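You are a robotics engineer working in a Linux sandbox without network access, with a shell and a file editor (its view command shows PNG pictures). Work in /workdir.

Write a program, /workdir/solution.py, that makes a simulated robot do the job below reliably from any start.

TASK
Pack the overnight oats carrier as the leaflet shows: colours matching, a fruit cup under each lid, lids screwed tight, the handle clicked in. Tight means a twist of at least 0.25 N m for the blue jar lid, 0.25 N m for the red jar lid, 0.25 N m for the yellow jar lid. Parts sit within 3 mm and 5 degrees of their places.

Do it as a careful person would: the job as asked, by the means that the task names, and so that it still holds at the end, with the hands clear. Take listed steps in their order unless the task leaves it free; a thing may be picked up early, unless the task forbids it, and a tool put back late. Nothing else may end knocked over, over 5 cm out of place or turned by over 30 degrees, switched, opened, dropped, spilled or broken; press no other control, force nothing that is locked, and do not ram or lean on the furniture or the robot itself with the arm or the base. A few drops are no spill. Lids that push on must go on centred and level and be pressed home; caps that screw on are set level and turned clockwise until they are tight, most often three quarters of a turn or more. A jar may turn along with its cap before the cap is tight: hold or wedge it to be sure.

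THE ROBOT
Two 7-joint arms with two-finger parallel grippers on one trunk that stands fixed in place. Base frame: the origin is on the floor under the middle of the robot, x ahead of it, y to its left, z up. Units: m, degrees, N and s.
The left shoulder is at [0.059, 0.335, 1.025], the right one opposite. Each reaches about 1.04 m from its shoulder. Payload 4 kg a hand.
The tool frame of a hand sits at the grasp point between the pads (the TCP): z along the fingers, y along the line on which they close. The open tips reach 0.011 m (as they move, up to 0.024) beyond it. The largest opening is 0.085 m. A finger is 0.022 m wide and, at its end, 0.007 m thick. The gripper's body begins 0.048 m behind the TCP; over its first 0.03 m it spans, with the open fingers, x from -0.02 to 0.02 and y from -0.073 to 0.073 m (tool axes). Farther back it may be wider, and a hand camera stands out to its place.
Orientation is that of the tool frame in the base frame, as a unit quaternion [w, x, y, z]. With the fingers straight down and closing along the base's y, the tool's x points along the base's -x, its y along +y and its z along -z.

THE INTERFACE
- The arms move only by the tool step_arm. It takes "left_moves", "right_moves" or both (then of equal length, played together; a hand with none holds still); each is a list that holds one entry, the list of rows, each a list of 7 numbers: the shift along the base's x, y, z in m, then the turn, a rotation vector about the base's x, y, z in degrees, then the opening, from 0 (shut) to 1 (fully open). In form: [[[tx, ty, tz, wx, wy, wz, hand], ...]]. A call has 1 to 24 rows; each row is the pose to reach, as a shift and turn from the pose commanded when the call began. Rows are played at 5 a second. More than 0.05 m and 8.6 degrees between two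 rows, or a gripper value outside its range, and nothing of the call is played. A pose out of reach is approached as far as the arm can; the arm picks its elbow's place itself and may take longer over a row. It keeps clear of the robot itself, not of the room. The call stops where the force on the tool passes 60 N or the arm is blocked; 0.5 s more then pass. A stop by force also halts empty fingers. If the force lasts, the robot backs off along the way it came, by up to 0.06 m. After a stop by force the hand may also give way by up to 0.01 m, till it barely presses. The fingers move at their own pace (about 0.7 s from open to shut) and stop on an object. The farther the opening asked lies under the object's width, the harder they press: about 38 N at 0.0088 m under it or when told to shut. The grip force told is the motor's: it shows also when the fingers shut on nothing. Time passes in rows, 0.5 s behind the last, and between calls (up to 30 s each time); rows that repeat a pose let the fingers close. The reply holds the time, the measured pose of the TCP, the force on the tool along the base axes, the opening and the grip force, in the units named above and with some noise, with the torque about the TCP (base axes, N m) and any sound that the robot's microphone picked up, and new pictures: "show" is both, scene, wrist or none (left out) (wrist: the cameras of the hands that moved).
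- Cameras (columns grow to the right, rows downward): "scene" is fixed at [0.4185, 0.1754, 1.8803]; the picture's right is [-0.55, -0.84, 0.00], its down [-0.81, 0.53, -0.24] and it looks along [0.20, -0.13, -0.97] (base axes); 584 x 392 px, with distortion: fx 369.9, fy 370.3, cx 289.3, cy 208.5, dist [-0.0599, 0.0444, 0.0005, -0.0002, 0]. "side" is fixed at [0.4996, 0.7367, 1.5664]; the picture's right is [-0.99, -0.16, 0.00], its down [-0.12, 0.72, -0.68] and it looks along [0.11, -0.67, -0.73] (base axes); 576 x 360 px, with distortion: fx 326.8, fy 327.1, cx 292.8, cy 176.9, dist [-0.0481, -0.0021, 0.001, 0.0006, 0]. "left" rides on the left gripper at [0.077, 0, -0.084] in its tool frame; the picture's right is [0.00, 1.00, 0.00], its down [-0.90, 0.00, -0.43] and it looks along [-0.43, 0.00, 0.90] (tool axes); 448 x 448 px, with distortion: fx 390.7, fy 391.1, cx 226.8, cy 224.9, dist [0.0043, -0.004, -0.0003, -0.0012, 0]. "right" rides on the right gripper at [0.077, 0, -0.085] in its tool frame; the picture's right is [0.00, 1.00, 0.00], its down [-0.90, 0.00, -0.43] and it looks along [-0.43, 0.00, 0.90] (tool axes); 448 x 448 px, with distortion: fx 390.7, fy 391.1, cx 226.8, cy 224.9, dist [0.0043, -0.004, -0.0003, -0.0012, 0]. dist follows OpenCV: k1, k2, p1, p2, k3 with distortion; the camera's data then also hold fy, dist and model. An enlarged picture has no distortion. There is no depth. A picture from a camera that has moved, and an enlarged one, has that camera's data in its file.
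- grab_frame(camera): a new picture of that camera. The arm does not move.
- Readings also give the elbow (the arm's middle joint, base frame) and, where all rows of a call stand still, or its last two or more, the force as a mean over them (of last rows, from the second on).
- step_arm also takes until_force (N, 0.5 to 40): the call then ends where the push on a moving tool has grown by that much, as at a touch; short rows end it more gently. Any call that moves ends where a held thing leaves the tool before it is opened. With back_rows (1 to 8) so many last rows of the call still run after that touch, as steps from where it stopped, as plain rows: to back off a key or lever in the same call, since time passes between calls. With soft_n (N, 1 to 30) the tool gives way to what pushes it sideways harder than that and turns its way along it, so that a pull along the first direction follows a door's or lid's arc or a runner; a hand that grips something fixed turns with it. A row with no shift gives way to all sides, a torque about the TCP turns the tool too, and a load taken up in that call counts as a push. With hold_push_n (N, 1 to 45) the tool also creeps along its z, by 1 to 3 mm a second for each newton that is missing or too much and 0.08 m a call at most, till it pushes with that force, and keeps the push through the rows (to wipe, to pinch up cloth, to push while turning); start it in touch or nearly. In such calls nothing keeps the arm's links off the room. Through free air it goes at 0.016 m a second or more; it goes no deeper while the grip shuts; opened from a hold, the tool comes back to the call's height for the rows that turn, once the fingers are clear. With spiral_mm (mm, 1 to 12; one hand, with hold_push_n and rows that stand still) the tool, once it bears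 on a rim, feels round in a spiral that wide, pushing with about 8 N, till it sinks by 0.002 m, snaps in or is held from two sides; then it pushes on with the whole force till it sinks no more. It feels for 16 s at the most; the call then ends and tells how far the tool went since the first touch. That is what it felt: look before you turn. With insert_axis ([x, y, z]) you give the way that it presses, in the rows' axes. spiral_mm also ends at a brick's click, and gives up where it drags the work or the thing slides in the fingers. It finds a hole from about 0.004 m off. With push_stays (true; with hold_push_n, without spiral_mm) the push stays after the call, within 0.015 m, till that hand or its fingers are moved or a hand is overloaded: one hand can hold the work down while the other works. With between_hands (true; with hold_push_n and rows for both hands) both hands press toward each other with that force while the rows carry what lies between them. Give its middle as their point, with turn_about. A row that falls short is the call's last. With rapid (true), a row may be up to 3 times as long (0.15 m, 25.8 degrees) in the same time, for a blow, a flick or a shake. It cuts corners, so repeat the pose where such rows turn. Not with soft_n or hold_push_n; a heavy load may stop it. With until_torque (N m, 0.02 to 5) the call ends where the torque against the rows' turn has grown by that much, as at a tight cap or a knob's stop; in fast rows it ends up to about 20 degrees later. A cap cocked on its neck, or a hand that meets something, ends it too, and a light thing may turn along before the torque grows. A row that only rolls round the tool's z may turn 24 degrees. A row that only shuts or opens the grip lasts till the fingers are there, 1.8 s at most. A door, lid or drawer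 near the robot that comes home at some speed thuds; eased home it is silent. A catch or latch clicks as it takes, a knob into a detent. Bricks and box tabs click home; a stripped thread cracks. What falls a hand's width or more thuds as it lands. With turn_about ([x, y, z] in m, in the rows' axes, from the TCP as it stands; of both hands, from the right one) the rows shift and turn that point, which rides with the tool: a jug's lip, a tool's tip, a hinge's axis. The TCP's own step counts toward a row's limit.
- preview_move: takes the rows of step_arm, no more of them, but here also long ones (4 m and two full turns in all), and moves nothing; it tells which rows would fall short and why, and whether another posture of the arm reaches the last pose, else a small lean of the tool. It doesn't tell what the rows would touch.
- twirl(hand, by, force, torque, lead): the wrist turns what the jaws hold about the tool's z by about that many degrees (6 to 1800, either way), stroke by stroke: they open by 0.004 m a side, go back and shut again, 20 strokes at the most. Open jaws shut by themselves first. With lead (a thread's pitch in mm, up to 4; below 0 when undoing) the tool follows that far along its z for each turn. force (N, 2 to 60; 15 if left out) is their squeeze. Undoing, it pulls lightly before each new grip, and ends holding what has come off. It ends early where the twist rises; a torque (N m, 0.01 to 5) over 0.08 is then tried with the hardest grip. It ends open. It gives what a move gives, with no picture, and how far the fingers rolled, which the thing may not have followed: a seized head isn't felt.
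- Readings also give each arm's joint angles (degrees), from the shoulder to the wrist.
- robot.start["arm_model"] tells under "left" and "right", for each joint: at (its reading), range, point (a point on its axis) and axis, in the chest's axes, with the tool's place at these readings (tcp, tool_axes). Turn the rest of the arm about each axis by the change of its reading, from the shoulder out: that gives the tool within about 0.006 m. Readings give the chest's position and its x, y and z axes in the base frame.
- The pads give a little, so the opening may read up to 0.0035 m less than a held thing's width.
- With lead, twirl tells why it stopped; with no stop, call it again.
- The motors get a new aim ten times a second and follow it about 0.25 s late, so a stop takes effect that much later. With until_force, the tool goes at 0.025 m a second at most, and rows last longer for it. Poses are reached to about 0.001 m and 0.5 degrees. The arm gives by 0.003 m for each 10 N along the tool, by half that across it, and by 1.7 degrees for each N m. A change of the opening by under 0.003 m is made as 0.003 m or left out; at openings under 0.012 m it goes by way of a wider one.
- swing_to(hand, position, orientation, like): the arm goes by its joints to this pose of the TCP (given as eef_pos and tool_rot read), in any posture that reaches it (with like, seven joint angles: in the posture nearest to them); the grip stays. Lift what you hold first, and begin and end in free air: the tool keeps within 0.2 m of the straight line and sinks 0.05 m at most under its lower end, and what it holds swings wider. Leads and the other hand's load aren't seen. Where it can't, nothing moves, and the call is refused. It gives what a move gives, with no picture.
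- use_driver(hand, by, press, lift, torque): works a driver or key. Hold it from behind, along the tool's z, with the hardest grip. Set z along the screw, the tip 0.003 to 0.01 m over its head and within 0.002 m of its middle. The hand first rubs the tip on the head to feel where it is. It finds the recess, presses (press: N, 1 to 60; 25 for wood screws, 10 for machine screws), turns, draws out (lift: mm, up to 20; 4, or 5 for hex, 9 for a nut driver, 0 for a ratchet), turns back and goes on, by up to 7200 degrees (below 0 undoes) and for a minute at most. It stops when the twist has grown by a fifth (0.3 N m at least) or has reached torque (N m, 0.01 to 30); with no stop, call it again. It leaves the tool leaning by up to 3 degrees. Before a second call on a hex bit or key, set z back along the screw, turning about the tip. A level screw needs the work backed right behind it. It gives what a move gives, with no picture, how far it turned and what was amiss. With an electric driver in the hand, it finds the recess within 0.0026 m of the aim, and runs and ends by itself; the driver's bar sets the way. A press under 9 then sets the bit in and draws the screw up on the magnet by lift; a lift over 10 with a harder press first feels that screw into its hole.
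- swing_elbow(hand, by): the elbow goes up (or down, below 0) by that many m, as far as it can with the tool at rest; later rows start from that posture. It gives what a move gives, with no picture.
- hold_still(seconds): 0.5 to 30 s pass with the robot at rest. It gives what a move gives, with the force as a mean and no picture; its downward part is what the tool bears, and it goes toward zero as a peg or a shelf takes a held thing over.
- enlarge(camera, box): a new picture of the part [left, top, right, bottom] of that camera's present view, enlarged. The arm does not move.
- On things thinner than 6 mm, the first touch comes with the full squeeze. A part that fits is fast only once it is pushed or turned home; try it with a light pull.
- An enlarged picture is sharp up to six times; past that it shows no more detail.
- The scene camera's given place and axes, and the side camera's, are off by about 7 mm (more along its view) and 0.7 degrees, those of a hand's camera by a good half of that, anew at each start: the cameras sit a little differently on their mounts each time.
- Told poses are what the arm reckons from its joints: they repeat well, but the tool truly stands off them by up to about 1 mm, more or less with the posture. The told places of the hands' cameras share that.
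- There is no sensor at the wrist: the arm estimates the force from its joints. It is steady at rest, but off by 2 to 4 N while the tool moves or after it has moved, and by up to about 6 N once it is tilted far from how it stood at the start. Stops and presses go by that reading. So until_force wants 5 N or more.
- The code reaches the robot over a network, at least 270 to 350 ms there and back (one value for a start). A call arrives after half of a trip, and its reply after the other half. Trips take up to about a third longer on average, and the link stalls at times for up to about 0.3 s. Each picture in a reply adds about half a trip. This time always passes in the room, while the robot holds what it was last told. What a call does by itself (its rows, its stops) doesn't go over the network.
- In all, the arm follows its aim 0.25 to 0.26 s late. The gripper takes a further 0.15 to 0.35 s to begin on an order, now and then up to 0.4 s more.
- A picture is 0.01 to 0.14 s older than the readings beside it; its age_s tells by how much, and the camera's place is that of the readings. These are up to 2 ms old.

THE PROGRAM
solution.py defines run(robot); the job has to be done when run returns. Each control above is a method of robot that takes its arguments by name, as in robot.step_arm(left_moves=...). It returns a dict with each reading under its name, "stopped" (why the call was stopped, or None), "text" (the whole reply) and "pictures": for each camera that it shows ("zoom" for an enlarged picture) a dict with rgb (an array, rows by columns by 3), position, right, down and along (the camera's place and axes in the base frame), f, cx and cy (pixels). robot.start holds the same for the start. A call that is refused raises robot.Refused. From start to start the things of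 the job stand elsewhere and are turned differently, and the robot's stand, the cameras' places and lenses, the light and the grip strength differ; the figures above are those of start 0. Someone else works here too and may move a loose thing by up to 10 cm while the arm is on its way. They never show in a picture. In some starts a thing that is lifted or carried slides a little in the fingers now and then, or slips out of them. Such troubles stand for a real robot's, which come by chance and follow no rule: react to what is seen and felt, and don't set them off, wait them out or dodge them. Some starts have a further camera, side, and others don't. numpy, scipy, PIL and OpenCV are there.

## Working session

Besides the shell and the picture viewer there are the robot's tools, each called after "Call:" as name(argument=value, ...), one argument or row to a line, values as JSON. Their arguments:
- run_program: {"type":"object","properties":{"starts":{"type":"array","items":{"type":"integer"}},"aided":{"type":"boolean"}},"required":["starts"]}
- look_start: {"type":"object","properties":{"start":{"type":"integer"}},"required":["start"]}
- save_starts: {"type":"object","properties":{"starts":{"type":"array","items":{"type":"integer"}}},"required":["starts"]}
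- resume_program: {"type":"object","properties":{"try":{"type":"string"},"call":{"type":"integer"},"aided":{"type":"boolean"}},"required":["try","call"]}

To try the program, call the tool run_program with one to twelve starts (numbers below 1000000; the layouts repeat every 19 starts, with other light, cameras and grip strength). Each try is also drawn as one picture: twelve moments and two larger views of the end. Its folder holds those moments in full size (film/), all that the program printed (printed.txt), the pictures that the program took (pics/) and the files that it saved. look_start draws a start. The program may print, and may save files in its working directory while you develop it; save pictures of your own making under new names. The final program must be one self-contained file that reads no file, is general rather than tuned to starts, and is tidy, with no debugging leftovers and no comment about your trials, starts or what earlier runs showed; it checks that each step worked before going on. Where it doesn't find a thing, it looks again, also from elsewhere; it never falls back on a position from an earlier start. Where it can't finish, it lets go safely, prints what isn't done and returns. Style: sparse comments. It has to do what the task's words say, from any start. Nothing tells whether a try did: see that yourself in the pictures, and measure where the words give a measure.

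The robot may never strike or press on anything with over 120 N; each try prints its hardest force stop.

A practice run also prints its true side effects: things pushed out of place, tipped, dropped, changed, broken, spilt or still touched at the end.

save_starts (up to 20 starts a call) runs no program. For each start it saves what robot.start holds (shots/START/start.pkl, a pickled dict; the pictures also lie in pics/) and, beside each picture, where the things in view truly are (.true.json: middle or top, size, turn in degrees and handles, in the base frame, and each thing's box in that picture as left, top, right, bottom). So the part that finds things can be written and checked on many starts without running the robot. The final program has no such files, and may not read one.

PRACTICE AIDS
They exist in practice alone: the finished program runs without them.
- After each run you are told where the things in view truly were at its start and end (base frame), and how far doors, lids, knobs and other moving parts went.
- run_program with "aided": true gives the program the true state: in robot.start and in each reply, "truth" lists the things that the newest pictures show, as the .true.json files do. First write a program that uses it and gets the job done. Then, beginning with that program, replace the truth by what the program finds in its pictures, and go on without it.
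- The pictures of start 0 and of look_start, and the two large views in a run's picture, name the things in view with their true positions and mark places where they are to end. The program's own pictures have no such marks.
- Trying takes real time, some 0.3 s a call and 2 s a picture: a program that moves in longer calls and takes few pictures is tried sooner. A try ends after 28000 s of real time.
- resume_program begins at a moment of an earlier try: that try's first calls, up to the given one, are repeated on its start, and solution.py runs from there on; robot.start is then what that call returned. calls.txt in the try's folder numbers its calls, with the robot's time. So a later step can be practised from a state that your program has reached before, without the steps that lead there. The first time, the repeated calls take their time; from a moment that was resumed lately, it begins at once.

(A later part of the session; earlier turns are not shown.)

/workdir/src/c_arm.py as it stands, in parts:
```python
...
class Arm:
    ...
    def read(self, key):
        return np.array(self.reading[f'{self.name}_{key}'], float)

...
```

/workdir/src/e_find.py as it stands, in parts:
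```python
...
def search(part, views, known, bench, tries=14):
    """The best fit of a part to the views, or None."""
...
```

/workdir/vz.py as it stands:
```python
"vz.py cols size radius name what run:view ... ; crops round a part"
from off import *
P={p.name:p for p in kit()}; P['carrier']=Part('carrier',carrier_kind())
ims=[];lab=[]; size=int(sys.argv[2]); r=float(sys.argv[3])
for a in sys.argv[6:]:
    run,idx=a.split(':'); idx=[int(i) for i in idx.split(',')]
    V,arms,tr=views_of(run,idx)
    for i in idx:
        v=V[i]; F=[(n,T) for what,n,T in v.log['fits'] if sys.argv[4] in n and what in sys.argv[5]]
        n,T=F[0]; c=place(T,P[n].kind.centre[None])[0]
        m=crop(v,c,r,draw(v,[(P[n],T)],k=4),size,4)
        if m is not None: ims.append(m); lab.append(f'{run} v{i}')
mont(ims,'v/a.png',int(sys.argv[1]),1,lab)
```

View /workdir/v/a.png

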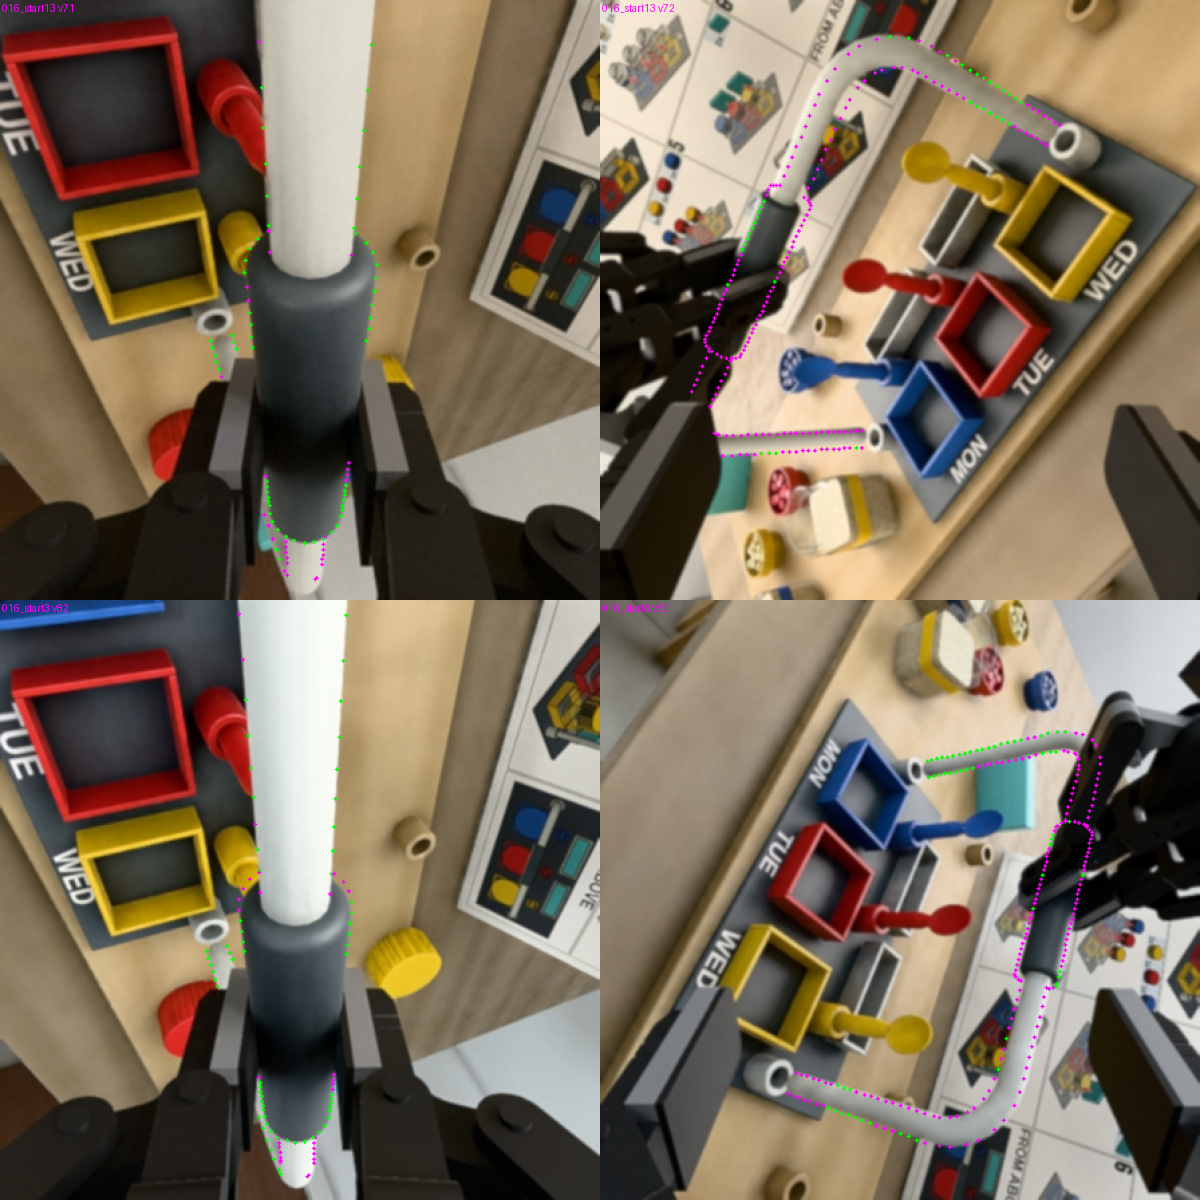

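```bash
cd /workdir && cat > lg.sh <<'EOF'
grep -v "  aim " runs/$1/out.txt | sed -n "/$2/,\$p" | grep -v -E "${4:-register}" | awk '!(/ hold .* v[0-9]+ share/ && prev~/ hold .* v[0-9]+ share/){print} {prev=$0}' | sed 's/stopped in row/row/; s/(right hand)//; s/(left hand)//; s/^\[\([0-9]*\) [0-9]*s [0-9]*\] */\1 /; s/  */ /g; s/step_arm //' | cut -c1-150 | head -${3:-50}
EOF
chmod +x lg.sh; echo 9; ./lg.sh 016_start9 "SNAP pack blue spoon" 62 "register|slid"; echo 3; ./lg.sh 016_start3 "SNAP pack blue spoon" 75 "register|slid"
```

```text
9
45 SNAP pack blue spoon
49 inspect blue spoon v22 share 0.81 n 96 w 2 [ 715. -299.1 806.5] tilt 0.0 yaw 0.3 err [0. 0.9 0.5] 0
49 seated 328.86 -5.78 0.19
49 plan blue spoon right target 0 of 1 cost 0.98 pick 0.47 g 0.0 [ 0. -4.79 101.16] 20.0
51 pick blue spoon v23 share 0.69 n 35 w 1 [ 714.2 -298.7 806.5] tilt 0.2 yaw 0.1 err [-0.8 1.3 0.5] 0
52 right {'until_force': 9} F [ 0.3 -0.5 2. ] T [-0.12 0. 0.39] gap 12.6 
53 gripped 5.9 36.7 [ 0.1 -1.2 2.2]
55 align 328.39 0.3
61 track carrier v25 share 0.69 n 148 w 1 [660.7 -50. 771.1] tilt 0.0 yaw 0.0 err [-0.3 -0. 0.1] 0
61 hold blue spoon v25 share 0.71 n 99 w 2 [684.4 26.8 888.1] tilt 0.7 yaw -2.0 err [-0.6 0.8 3.1] 0
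61 hold change [ 0.4 -0.34 -3.68 0.9 0.4 1.84] 5.9
61 align 38.0 2.14
64 track carrier v27 share 0.71 n 156 w 1 [660.5 -49.3 771.5] tilt 0.0 yaw 0.1 err [-0.5 0.7 0.5] 0
64 hold blue spoon v27 share 0.62 n 85 w 2 [683.4 28.7 854. ] tilt 1.1 yaw -1.3 err [-0.6 0.7 8. ] 0
64 hold change [-2.75 0.83 -3.81 -0.41 -0.86 1.76] 5.9
64 align 3.6 1.75
67 track carrier v29 share 0.70 n 156 w 1 [660.5 -49.7 771.2] tilt 0.0 yaw 0.0 err [-0.5 0.3 0.2] 0
67 hold blue spoon v29 share 0.58 n 80 w 2 [683.1 28.1 851.7] tilt 0.4 yaw -1.2 err [-0.9 1.1 8.7] 1
67 hold change [-0.16 0.09 -1.17 0.31 -0.38 1.17] 5.9
67 align 1.62 1.29
70 track carrier v31 share 0.74 n 165 w 1 [660.5 -49.7 771.2] tilt 0.0 yaw 0.0 err [-0.5 0.3 0.2] 0
70 hold blue spoon v31 share 0.57 n 78 w 2 [683.2 28. 851.2] tilt 0.4 yaw -2.0 err [-0.8 1. 10.2] 1
70 hold change [-0.25 -0.19 -1. 0.84 -0.13 1.81] 5.9
70 align 1.27 2.04
73 track carrier v33 share 0.72 n 160 w 1 [660.5 -49.7 771.2] tilt 0.0 yaw 0.1 err [-0.5 0.3 0.2] 0
73 hold blue spoon v33 share 0.57 n 77 w 2 [683.1 28.5 850.1] tilt 1.4 yaw -1.1 err [-0.9 0.5 10.1] 1
73 hold change [ 0.51 -0.92 -0.72 1.4 1.04 0.54] 5.9
73 align 1.43 1.85
74 right {'until_force': 7} F [-0.8 -1.6 3. ] T [0.06 0.01 0.1 ] gap 5.9 row 19 : touch
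74 descent blue spoon left 9.89 xy [0.52 0.04]
76 align 0.62 0.34
80 track carrier v36 share 0.71 n 155 w 1 [660.8 -49.7 771.2] tilt 0.0 yaw 0.1 err [-0.2 0.3 0.2] 0
80 hold blue spoon v36 share 0.73 n 100 w 2 [683.1 29.3 877.7] tilt 1.4 yaw -0.1 err [-0.9 1.3 3.7] 0
80 hold change [ 2.68 0.35 6.57 -0.37 1.07 0.39] 5.9
80 align 27.67 1.4
83 track carrier v38 share 0.69 n 151 w 1 [660.7 -49.8 771.2] tilt 0.0 yaw 0.1 err [-0.3 0.2 0.2] 0
83 hold blue spoon v38 share 0.60 n 82 w 2 [683.5 27.8 853.6] tilt 0.7 yaw -1.5 err [-0.5 0.8 6.6] 1
83 hold change [-1.39 -0.31 -2.79 0.89 -0.97 1.26] 5.9
83 align 3.46 1.74
86 track carrier v40 share 0.68 n 149 w 1 [660.6 -49.8 771.2] tilt 0.0 yaw 0.1 err [-0.4 0.2 0.2] 0
86 hold blue spoon v40 share 0.58 n 80 w 2 [683.2 28. 850.1] tilt 1.6 yaw -0.5 err [-0.8 0. 6.1] 1
86 hold change [-0.76 0.72 0.13 -0.59 -1.09 0.73] 5.9
86 align 1.15 1.65
87 right {'until_force': 7} F [-0.7 -1.5 1. ] T [0.01 0.03 0.22] gap 5.9 row 21 : touch
87 descent blue spoon left 6.2 xy [0.28 0.56]
88 right {'hold_push_n': 10, 'spiral_mm': 3, 'insert_axis': [0, 0, -1]} F [-0.4 2.6 6.8] T [0.38 0.11 0.13] gap 5.9 the right tool went since the firs
88 spiral blue spoon left 5.9 xy [ 1.08 -1.04]
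90 align 8.33 0.35
94 track carrier v43 share 0.42 n 92 w 0 [661.8 -50.8 771.1] tilt 0.0 yaw -0.7 err [-0.2 3.2 0.1] 0
94 track carrier v43 share 0.72 n 154 w 1 [661.8 -54.1 771.1] tilt 0.0 yaw -0.7 err [-0.2 -0.1 0.1] 0
94 hold blue spoon v43 share 0.73 n 100 w 2 [683.4 28.7 881.2] tilt 2.1 yaw -0.1 err [-0.6 1.7 3.2] 1
94 hold change [ 1.72 -0.56 2.82 0.64 1.66 0.17] 5.9
94 align 32.07 2.14
97 track carrier v45 share 0.70 n 152 w 1 [661.4 -54. 771.1] tilt 0.0 yaw -0.8 err [-0.6 -0. 0.1] 0
97 hold blue spoon v45 share 0.60 n 82 w 2 [686.1 22.9 851.5] tilt 0.8 yaw -0.1 err [-0.9 0.9 4.5] 1
97 hold change [-0.49 -0.21 -1.1 0.12 -0.92 -0.39] 5.9
97 align 1.89 1.04
100 track carrier v47 share 0.70 n 153 w 1 [661.6 -54.2 771.3] tilt 0.0 yaw -0.8 err [-0.4 -0.2 0.3] 0
100 hold blue spoon v47 share 0.57 n 77 w 2 [685.6 23.5 851. ] tilt 0.2 yaw -1.1 err [-0.4 0.5 5. ] 0
100 hold change [-0.41 0.06 -0.71 0.11 -0.04 0.48] 5.9
100 align 0.71 0.4
101 right {'until_force': 7} F [-0.1 -1. 8.3] T [-0.03 0.3 0.32] gap 5.9 
3
45 SNAP pack blue spoon
49 inspect blue spoon v22 share 0.83 n 98 w 2 [ 716.5 -149.6 805.1] tilt 0.0 yaw 0.9 err [ 1.5 0.4 -0.9] 0
49 seated 330.0 -6.8 0.84
49 plan blue spoon right target 0 of 1 cost 1.76 pick 0.7 g 0.0 [ 0. -9. 98.72] 40.0
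52 pick blue spoon v23 share 0.54 n 25 w 1 [ 715.5 -149.4 805.2] tilt 0.1 yaw 1.3 err [ 0.5 0.6 -0.8] 0
53 right {'until_force': 9} F [0. 0.8 1.8] T [-0.21 -0.16 0.09] gap 12.8 
54 gripped 6.1 31.1 [0.1 0.8 2. ]
56 align 330.06 1.29
62 track carrier v25 share 0.76 n 84 w 1 [661.7 100.4 770.7] tilt 0.0 yaw 0.0 err [ 0.7 0.4 -0.3] 0
62 hold blue spoon v25 share 0.74 n 107 w 2 [684.8 178.9 887.7] tilt 0.3 yaw -1.3 err [0.8 0.9 1.7] 0
62 hold change [-1.96 -0.02 -1.56 0.96 -0.2 1.13] 6.1
62 align 37.93 1.38
65 track carrier v27 share 0.80 n 130 w 1 [661.4 100.3 770.8] tilt 0.0 yaw 0.0 err [ 0.4 0.3 -0.2] 0
65 hold blue spoon v27 share 0.68 n 95 w 2 [684.2 178.2 849.3] tilt 0.5 yaw -2.7 err [0.2 0.2 1.3] 0
65 hold change [ 0.22 0.23 0.47 1.29 -0.25 2.11] 6.1
65 align 0.82 2.81
68 track carrier v29 share 0.77 n 125 w 1 [661.6 100.3 770.9] tilt 0.0 yaw -0.0 err [ 0.6 0.3 -0.1] 0
68 hold blue spoon v29 share 0.67 n 94 w 2 [684.7 178.2 850.8] tilt 0.4 yaw -0.5 err [0.7 0.2 2.8] 0
68 hold change [-0.72 0.23 -0.69 -0. -0.33 0.28] 6.1
68 align 0.94 0.6
69 right {'until_force': 7} F [-1.4 -0.2 5.2] T [-0.22 -0.1 0.03] gap 6.1 
69 descent blue spoon left 2.36 xy [0.12 0.34]
72 track carrier v31 share 0.74 n 176 w 1 [661.9 100.5 770.9] tilt 0.0 yaw 0.0 err [ 0.9 0.5 -0.1] 0
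72 verify blue spoon v31 share 0.69 n 33 w 1 [685. 179.6 814.8] tilt 0.9 yaw 1.2 err [-0. 1.6 2.8] 0
72 seated 1.42 2.92 1.46
72 SNAP pack red spoon
80 inspect red spoon v33 share 0.83 n 98 w 2 [ 716.3 -204.8 804.4] tilt 0.0 yaw 2.4 err [ 1.3 0.2 -1.6] 0
80 seated 306.96 -7.41 2.38
80 plan red spoon right target 0 of 1 cost 1.32 pick 0.6 g 0.0 [ 0. -7. 100.12] 30.0
82 pick red spoon v34 share 0.80 n 41 w 1 [ 716.1 -204.5 804.5] tilt 0.6 yaw 1.7 err [ 1.1 0.5 -1.5] 0
83 right {'until_force': 9} F [-0.6 0. 0.7] T [-0.14 -0.24 0.12] gap 12.8 
84 gripped 6.1 31.0 [-0.3 0.2 1.1]
86 align 307.37 1.47
92 track carrier v36 share 0.74 n 221 w 1 [661.7 100.5 771. ] tilt 0.0 yaw 0.0 err [ 0.7 0.5 -0. ] 0
92 hold red spoon v36 share 0.73 n 103 w 2 [684.9 101. 888.9] tilt 0.4 yaw -0.4 err [-0.1 1. 2.9] 1
92 hold change [-1.84 -0.52 -2.93 0.62 -0.06 0.43] 6.1
92 align 38.87 0.6
95 track carrier v38 share 0.72 n 224 w 1 [661.5 100.5 770.8] tilt 0.0 yaw 0.0 err [ 0.5 0.5 -0.2] 0
95 hold red spoon v38 share 0.69 n 93 w 2 [684.6 100.7 851.8] tilt 1.1 yaw -0.5 err [-0.4 0.7 3.8] 0
95 hold change [-0.59 -0.33 -2.42 0.6 0.61 -0.16] 6.1
95 align 2.33 1.18
98 track carrier v40 share 0.78 n 244 w 1 [661.7 100.5 770.9] tilt 0.0 yaw -0.0 err [ 0.7 0.5 -0.1] 0
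98 hold red spoon v40 share 0.67 n 90 w 2 [684.7 100.3 850.5] tilt 0.1 yaw 0.6 err [-0.3 0.3 4.5] 1
98 hold change [-0.52 0. -0.53 -0.35 -0.22 -0.53] 6.1
98 align 0.62 0.66
99 right {'until_force': 7} F [-1.1 0.9 2. ] T [-0.11 -0.21 -0.01] gap 6.1 row 21 : touch
99 descent red spoon left 4.98 xy [-0.04 -0.12]
101 align 0.3 0.19
105 track carrier v43 share 0.74 n 228 w 1 [661.9 100.6 770.9] tilt 0.0 yaw 0.0 err [ 0.9 0.6 -0.1] 0
105 hold red spoon v43 share 0.77 n 105 w 2 [685.1 101.3 881.9] tilt 0.4 yaw -0.1 err [0.1 1.3 1.9] 1
105 hold change [ 1.28 0.26 2.45 -0.18 0.09 0.4 ] 6.1
105 align 31.93 0.42
108 track carrier v45 share 0.77 n 242 w 1 [661.7 100.4 770.8] tilt 0.0 yaw 0.0 err [ 0.7 0.4 -0.2] 0
108 hold red spoon v45 share 0.69 n 93 w 2 [684.4 100.1 851.6] tilt 0.7 yaw 0.0 err [0.4 1.1 3.6] 0
108 hold change [-0.86 -0.29 -1.94 0.31 0.25 -0.29] 6.1
108 align 2.0 0.73
111 track carrier v47 share 0.78 n 246 w 1 [661.7 100.5 770.8] tilt 0.0 yaw 0.0 err [ 0.7 0.5 -0.2] 0
111 hold red spoon v47 share 0.66 n 88 w 2 [684.8 99.9 850. ] tilt 0.1 yaw 0.5 err [-0.2 0.9 5. ] 1
111 hold change [-0.04 -0.02 -0.16 -0.2 -0.23 -0.41] 6.1
111 align 0.57 0.51
112 right {'until_force': 7} F [-0.4 1.1 1.6] T [-0.06 0.04 0.16] gap 6.1 row 21 : touch
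112 descent red spoon left 4.71 xy [-0.4 0.02]
113 right {'hold_push_n': 10, 'spiral_mm': 3, 'insert_axis': [0, 0, -1]} F [-0.6 4.6 8.3] T [0.03 0. 0.01] gap 6.1 the right tool went since the first
113 spiral red spoon left 4.11 xy [ 0.6 -1.98]
115 align 9.7 0.44
119 track carrier v50 share 0.39 n 118 w 0 [662.5 100.3 770.9] tilt 0.0 yaw -0.6 err [ 0.5 7.3 -0.1] 0
119 track carrier v50 share 0.77 n 227 w 1 [662.4 94. 770.8] tilt 0.0 yaw -0.7 err [ 0.4 1. -0.2] 0
119 hold red spoon v50 share 0.77 n 106 w 2 [684.5 100.2 882.2] tilt 1.3 yaw -0.2 err [0.5 1.2 2.2] 1
119 hold change [ 2.16 0.32 1.54 -0.3 0.81 0.54] 6.1
119 align 33.32 1.38
122 track carrier v52 share 0.74 n 229 w 1 [662.4 93.8 770.7] tilt 0.0 yaw -0.7 err [ 0.4 0.8 -0.3] 0
122 hold red spoon v52 share 0.67 n 91 w 2 [685.3 93.9 850.9] tilt 0.9 yaw -0.8 err [0.3 0.9 2.9] 0
122 hold change [-0.37 -0.31 -1.61 0.49 0.53 -0.08] 6.1
122 align 1.66 0.9
125 track carrier v54 share 0.75 n 236 w 1 [662.4 93.8 770.8] tilt 0.0 yaw -0.7 err [ 0.4 0.8 -0.2] 0
```

```bash
cd /workdir && for r in runs/01[1-5]*/out.txt; do grep -H "hold change" $r | sed 's/[][]/ /g' | awk '{m=0; for(i=NF-6;i<NF;i++){v=$i<0?-$i:$i; if(v>m)m=v}; if(m>3.5) print}' | cut -c1-150; done | head -40; grep -H "left the tool" runs/01*/out.txt | cut -c1-200 | head
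```

```text
runs/012_start0/out.txt: 56 129s 164     hold change   0.01 -0.19 -0.02 -0.12 -0.46 -0.06 
runs/012_start0/out.txt: 59 135s 173     hold change   0.33 -0.08 -0.    0.1  -0.07 -0.06 
runs/012_start0/out.txt: 74 172s 211     hold change   1.39 -0.36 -0.48 -0.15  0.55 -0.03 
runs/012_start0/out.txt: 77 179s 220     hold change  -1.47  0.27  1.42 -0.06 -0.75 -0.26 
runs/012_start0/out.txt: 79 180s 223     hold change  -0.02 -0.29 -0.48 -0.01 -0.1   0.01 
runs/012_start0/out.txt: 94 218s 258     hold change  -0.1  -0.08  0.61  0.08 -0.35 -0.3  
runs/012_start0/out.txt: 98 227s 270     hold change  -0.37  0.88  0.54  0.24 -0.42  0.06 
runs/012_start0/out.txt: 115 271s 310     hold change   0.12  0.44  0.38  0.24  0.03 -0.06 
runs/012_start0/out.txt: 118 278s 321     hold change  0.71 0.66 0.42 0.23 0.65 0.02 
runs/012_start0/out.txt: 134 318s 359     hold change  -0.15  0.61  0.47  0.17 -0.16 -0.04 
runs/012_start0/out.txt: 137 324s 367     hold change  -1.21  0.01 -0.01 -0.14 -0.19  0.04 
runs/012_start0/out.txt: 153 361s 406     hold change  -0.48  0.46  0.67  0.25 -0.12 -0.07 
runs/012_start0/out.txt: 156 367s 414     hold change  -0.51  0.07  0.2  -0.06 -0.41  0.01 
runs/012_start0/out.txt: 173 414s 462     hold change  -0.3   0.27  0.79  0.12 -0.25 -0.03 
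runs/012_start0/out.txt: 176 421s 474     hold change  -0.81 -0.13  0.06 -0.13 -0.62  0.03 
runs/012_start0/out.txt: 192 458s 519     hold change  -0.11  1.   -0.35 -0.09  0.27  0.   
runs/012_start0/out.txt: 195 465s 531     hold change  -1.37  1.    0.7   0.06 -0.41 -0.03 
runs/012_start0/out.txt: 197 467s 535     hold change  -0.06  0.1   0.35 -0.09 -0.    0.01 
runs/012_start0/out.txt: 201 475s 551     hold change   0.57 -0.5   0.01 -0.01 -0.15  0.01 
runs/012_start0/out.txt: 226 595s 772     hold change   0.15  0.13  0.04 -0.02 -0.37 -0.   
runs/012_start0/out.txt: 229 602s 782     hold change   0.2   1.15 -0.48  0.22  0.15 -0.05 
runs/012_start12/out.txt: 57 121s 161     hold change  -0.04  0.06  0.16  0.06  0.06 -0.03 
runs/012_start12/out.txt: 61 132s 175     hold change   1.23  0.1  -0.56  0.15  0.16  0.05 
runs/012_start12/out.txt: 76 164s 211     hold change  -0.03 -0.41  0.03 -0.16  0.39 -0.16 
runs/012_start12/out.txt: 79 171s 221     hold change  -0.18  0.21 -0.1   0.23 -0.12 -0.01 
runs/012_start12/out.txt: 95 207s 257     hold change   0.41 -0.13  0.09 -0.01 -0.1  -0.09 
runs/012_start12/out.txt: 99 217s 271     hold change   0.89  0.15 -0.21  0.13  0.41  0.01 
runs/012_start12/out.txt: 114 247s 304     hold change  -0.43 -0.21  0.41 -0.14 -0.34  0.   
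runs/012_start12/out.txt: 117 252s 310     hold change  -0.09  0.04 -0.34  0.03 -0.15  0.   
runs/012_start12/out.txt: 133 288s 345     hold change   0.03 -0.11  0.28 -0.12 -0.3   0.03 
runs/012_start12/out.txt: 136 293s 352     hold change   0.23 -0.15  0.27 -0.06  0.09  0.01 
runs/012_start12/out.txt: 153 336s 395     hold change  -0.1   0.34  0.97  0.04 -0.02 -0.   
runs/012_start12/out.txt: 157 348s 411     hold change  -0.52 -0.15  0.33 -0.16 -0.23  0.04 
runs/012_start12/out.txt: 173 387s 454     hold change   0.27  0.68 -0.    0.15  0.32 -0.03 
runs/012_start12/out.txt: 177 397s 470     hold change   1.74  0.73 -0.76  0.03  0.3   0.03 
runs/012_start12/out.txt: 201 501s 656     hold change  -0.1   1.42  0.29  0.45  0.03 -0.13 
runs/012_start12/out.txt: 204 506s 663     hold change  -0.59  0.13 -0.02 -0.2   0.04  0.05 
runs/012_start12/out.txt: 227 604s 839     hold change   0.29  1.14 -0.06 -0.44  0.61  0.12 
runs/012_start12/out.txt: 231 615s 855     hold change  -1.95 -0.16  0.34 -0.38 -0.27  0.1  
runs/012_start12/out.txt: 253 718s 1046     hold change  -1.15  0.52  1.03  0.37  0.92 -0.08 
runs/012_start6/out.txt:[133 308s 362]     step_arm left {} F [0.9 0.2 0.9] T [0.14 0.24 0.13] gap 40.0 stopped in row 5 (left hand): the held thing left the tool; the commanded pose is now the measur
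runs/012_start6/out.txt:<run_path>.Trouble: the left arm was stopped: stopped in row 5 (left hand): the held thing left the tool; the commanded pose is now the measured one
runs/014_start3/out.txt:[324 690s 1542]     step_arm right {} F [-0.2  0.8  0.2] T [-0.26 -0.09  0.15] gap 45.4 stopped in row 6 (right hand): the held thing left the tool
runs/014_start3/out.txt:[324 690s 1542] TROUBLE red lid the right arm was stopped: stopped in row 6 (right hand): the held thing left the tool; the commanded pose is now the measured one
```

```bash
cd /workdir && python3 vz.py 3 420 0.06 "spoon" "hold inspect pick locate" 016_start12:25,26,49,50 016_start3:36,37
```

```text
(no output)
```

View /workdir/v/a.png

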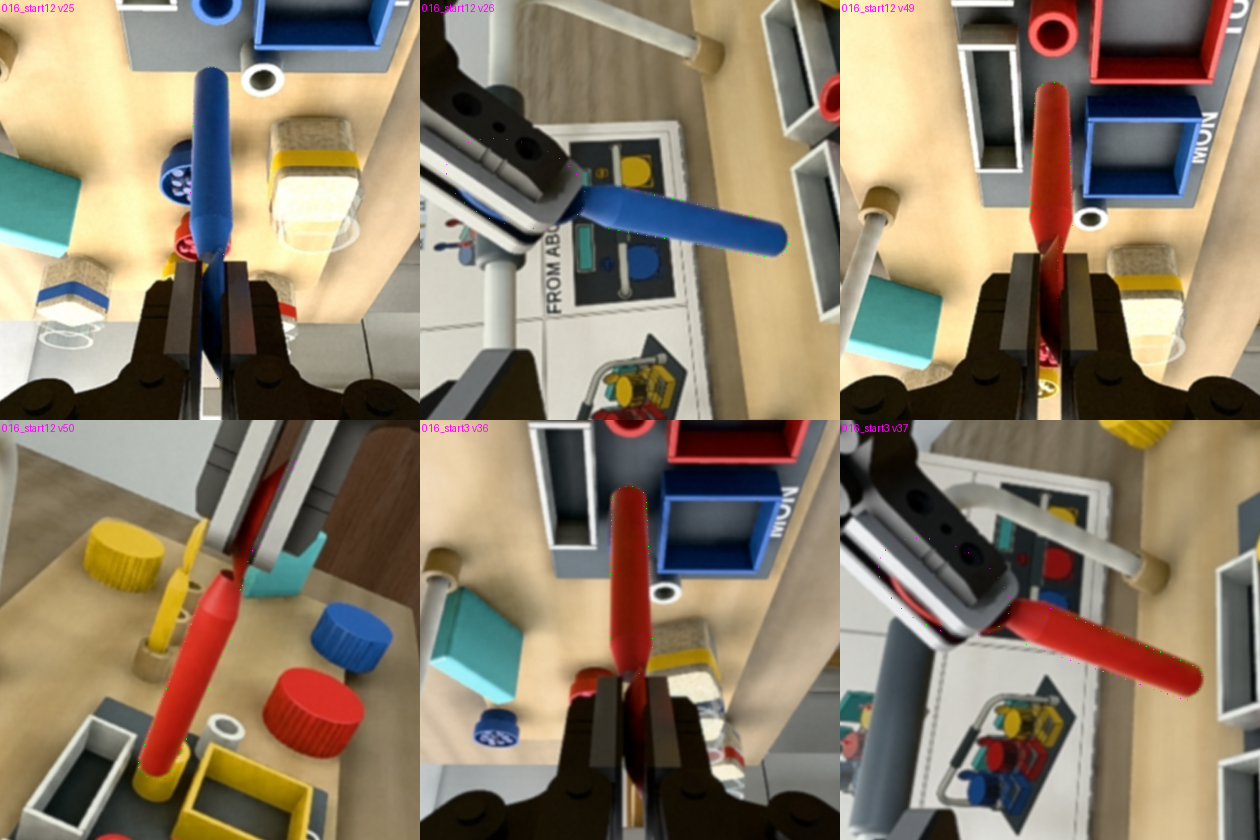

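```bash
cd /workdir && python3 - <<'EOF'
import glob,re,numpy as np
for f in sorted(glob.glob('runs/01[2-6]*/out.txt')):
    L=open(f).read().split('\n')
    for i,l in enumerate(L):
        if 'hold change' in l:
            v=np.array(re.search(r'change \[(.*?)\]',l).group(1).split(),float)
            if np.abs(v).max()>3.2 and 'spoon' not in L[i-1]: print(f[5:17],L[i-1][:130],'|',v,l.split()[-1])
EOF
```

```text
013_start6/o [104 233s 409] slid yellow jar v40 share 0.95 n 84 w 1 [637.5 -76.9 822.1] tilt 1.6 yaw -89.9 err [0.5 0.1 1.1] 2 | [ 1.39  0.03  3.3  -0.03 -1.71 -0.14] -0.14]
014_start13/ [94 214s 382] slid yellow jar v36 share 0.60 n 26 w 0 [642.5 240.3 810.4] tilt 21.5 yaw -110.2 err [-0.5  0.3 19.4] 2 | [-9.610e+00 -2.000e-02  9.920e+00  4.700e-01 -2.144e+01  2.900e-01] 0.29]
014_start13/ [97 221s 400] slid yellow jar v37 share 0.87 n 74 w 1 [645.1 -28.9 819.2] tilt 21.3 yaw 179.2 err [0.1 0.1 6.2] 26 | [21.14  0.55 10.43  0.58 21.17  0.96] 0.96]
014_start13/ [114 247s 487] slid yellow jar v43 share 0.92 n 76 w 1 [650.8  17.8 818.8] tilt 5.8 yaw -179.6 err [0.8 0.8 0.8] 2 | [-12.71   0.28   7.64  -0.24  -7.34   1.12] 1.12]
```

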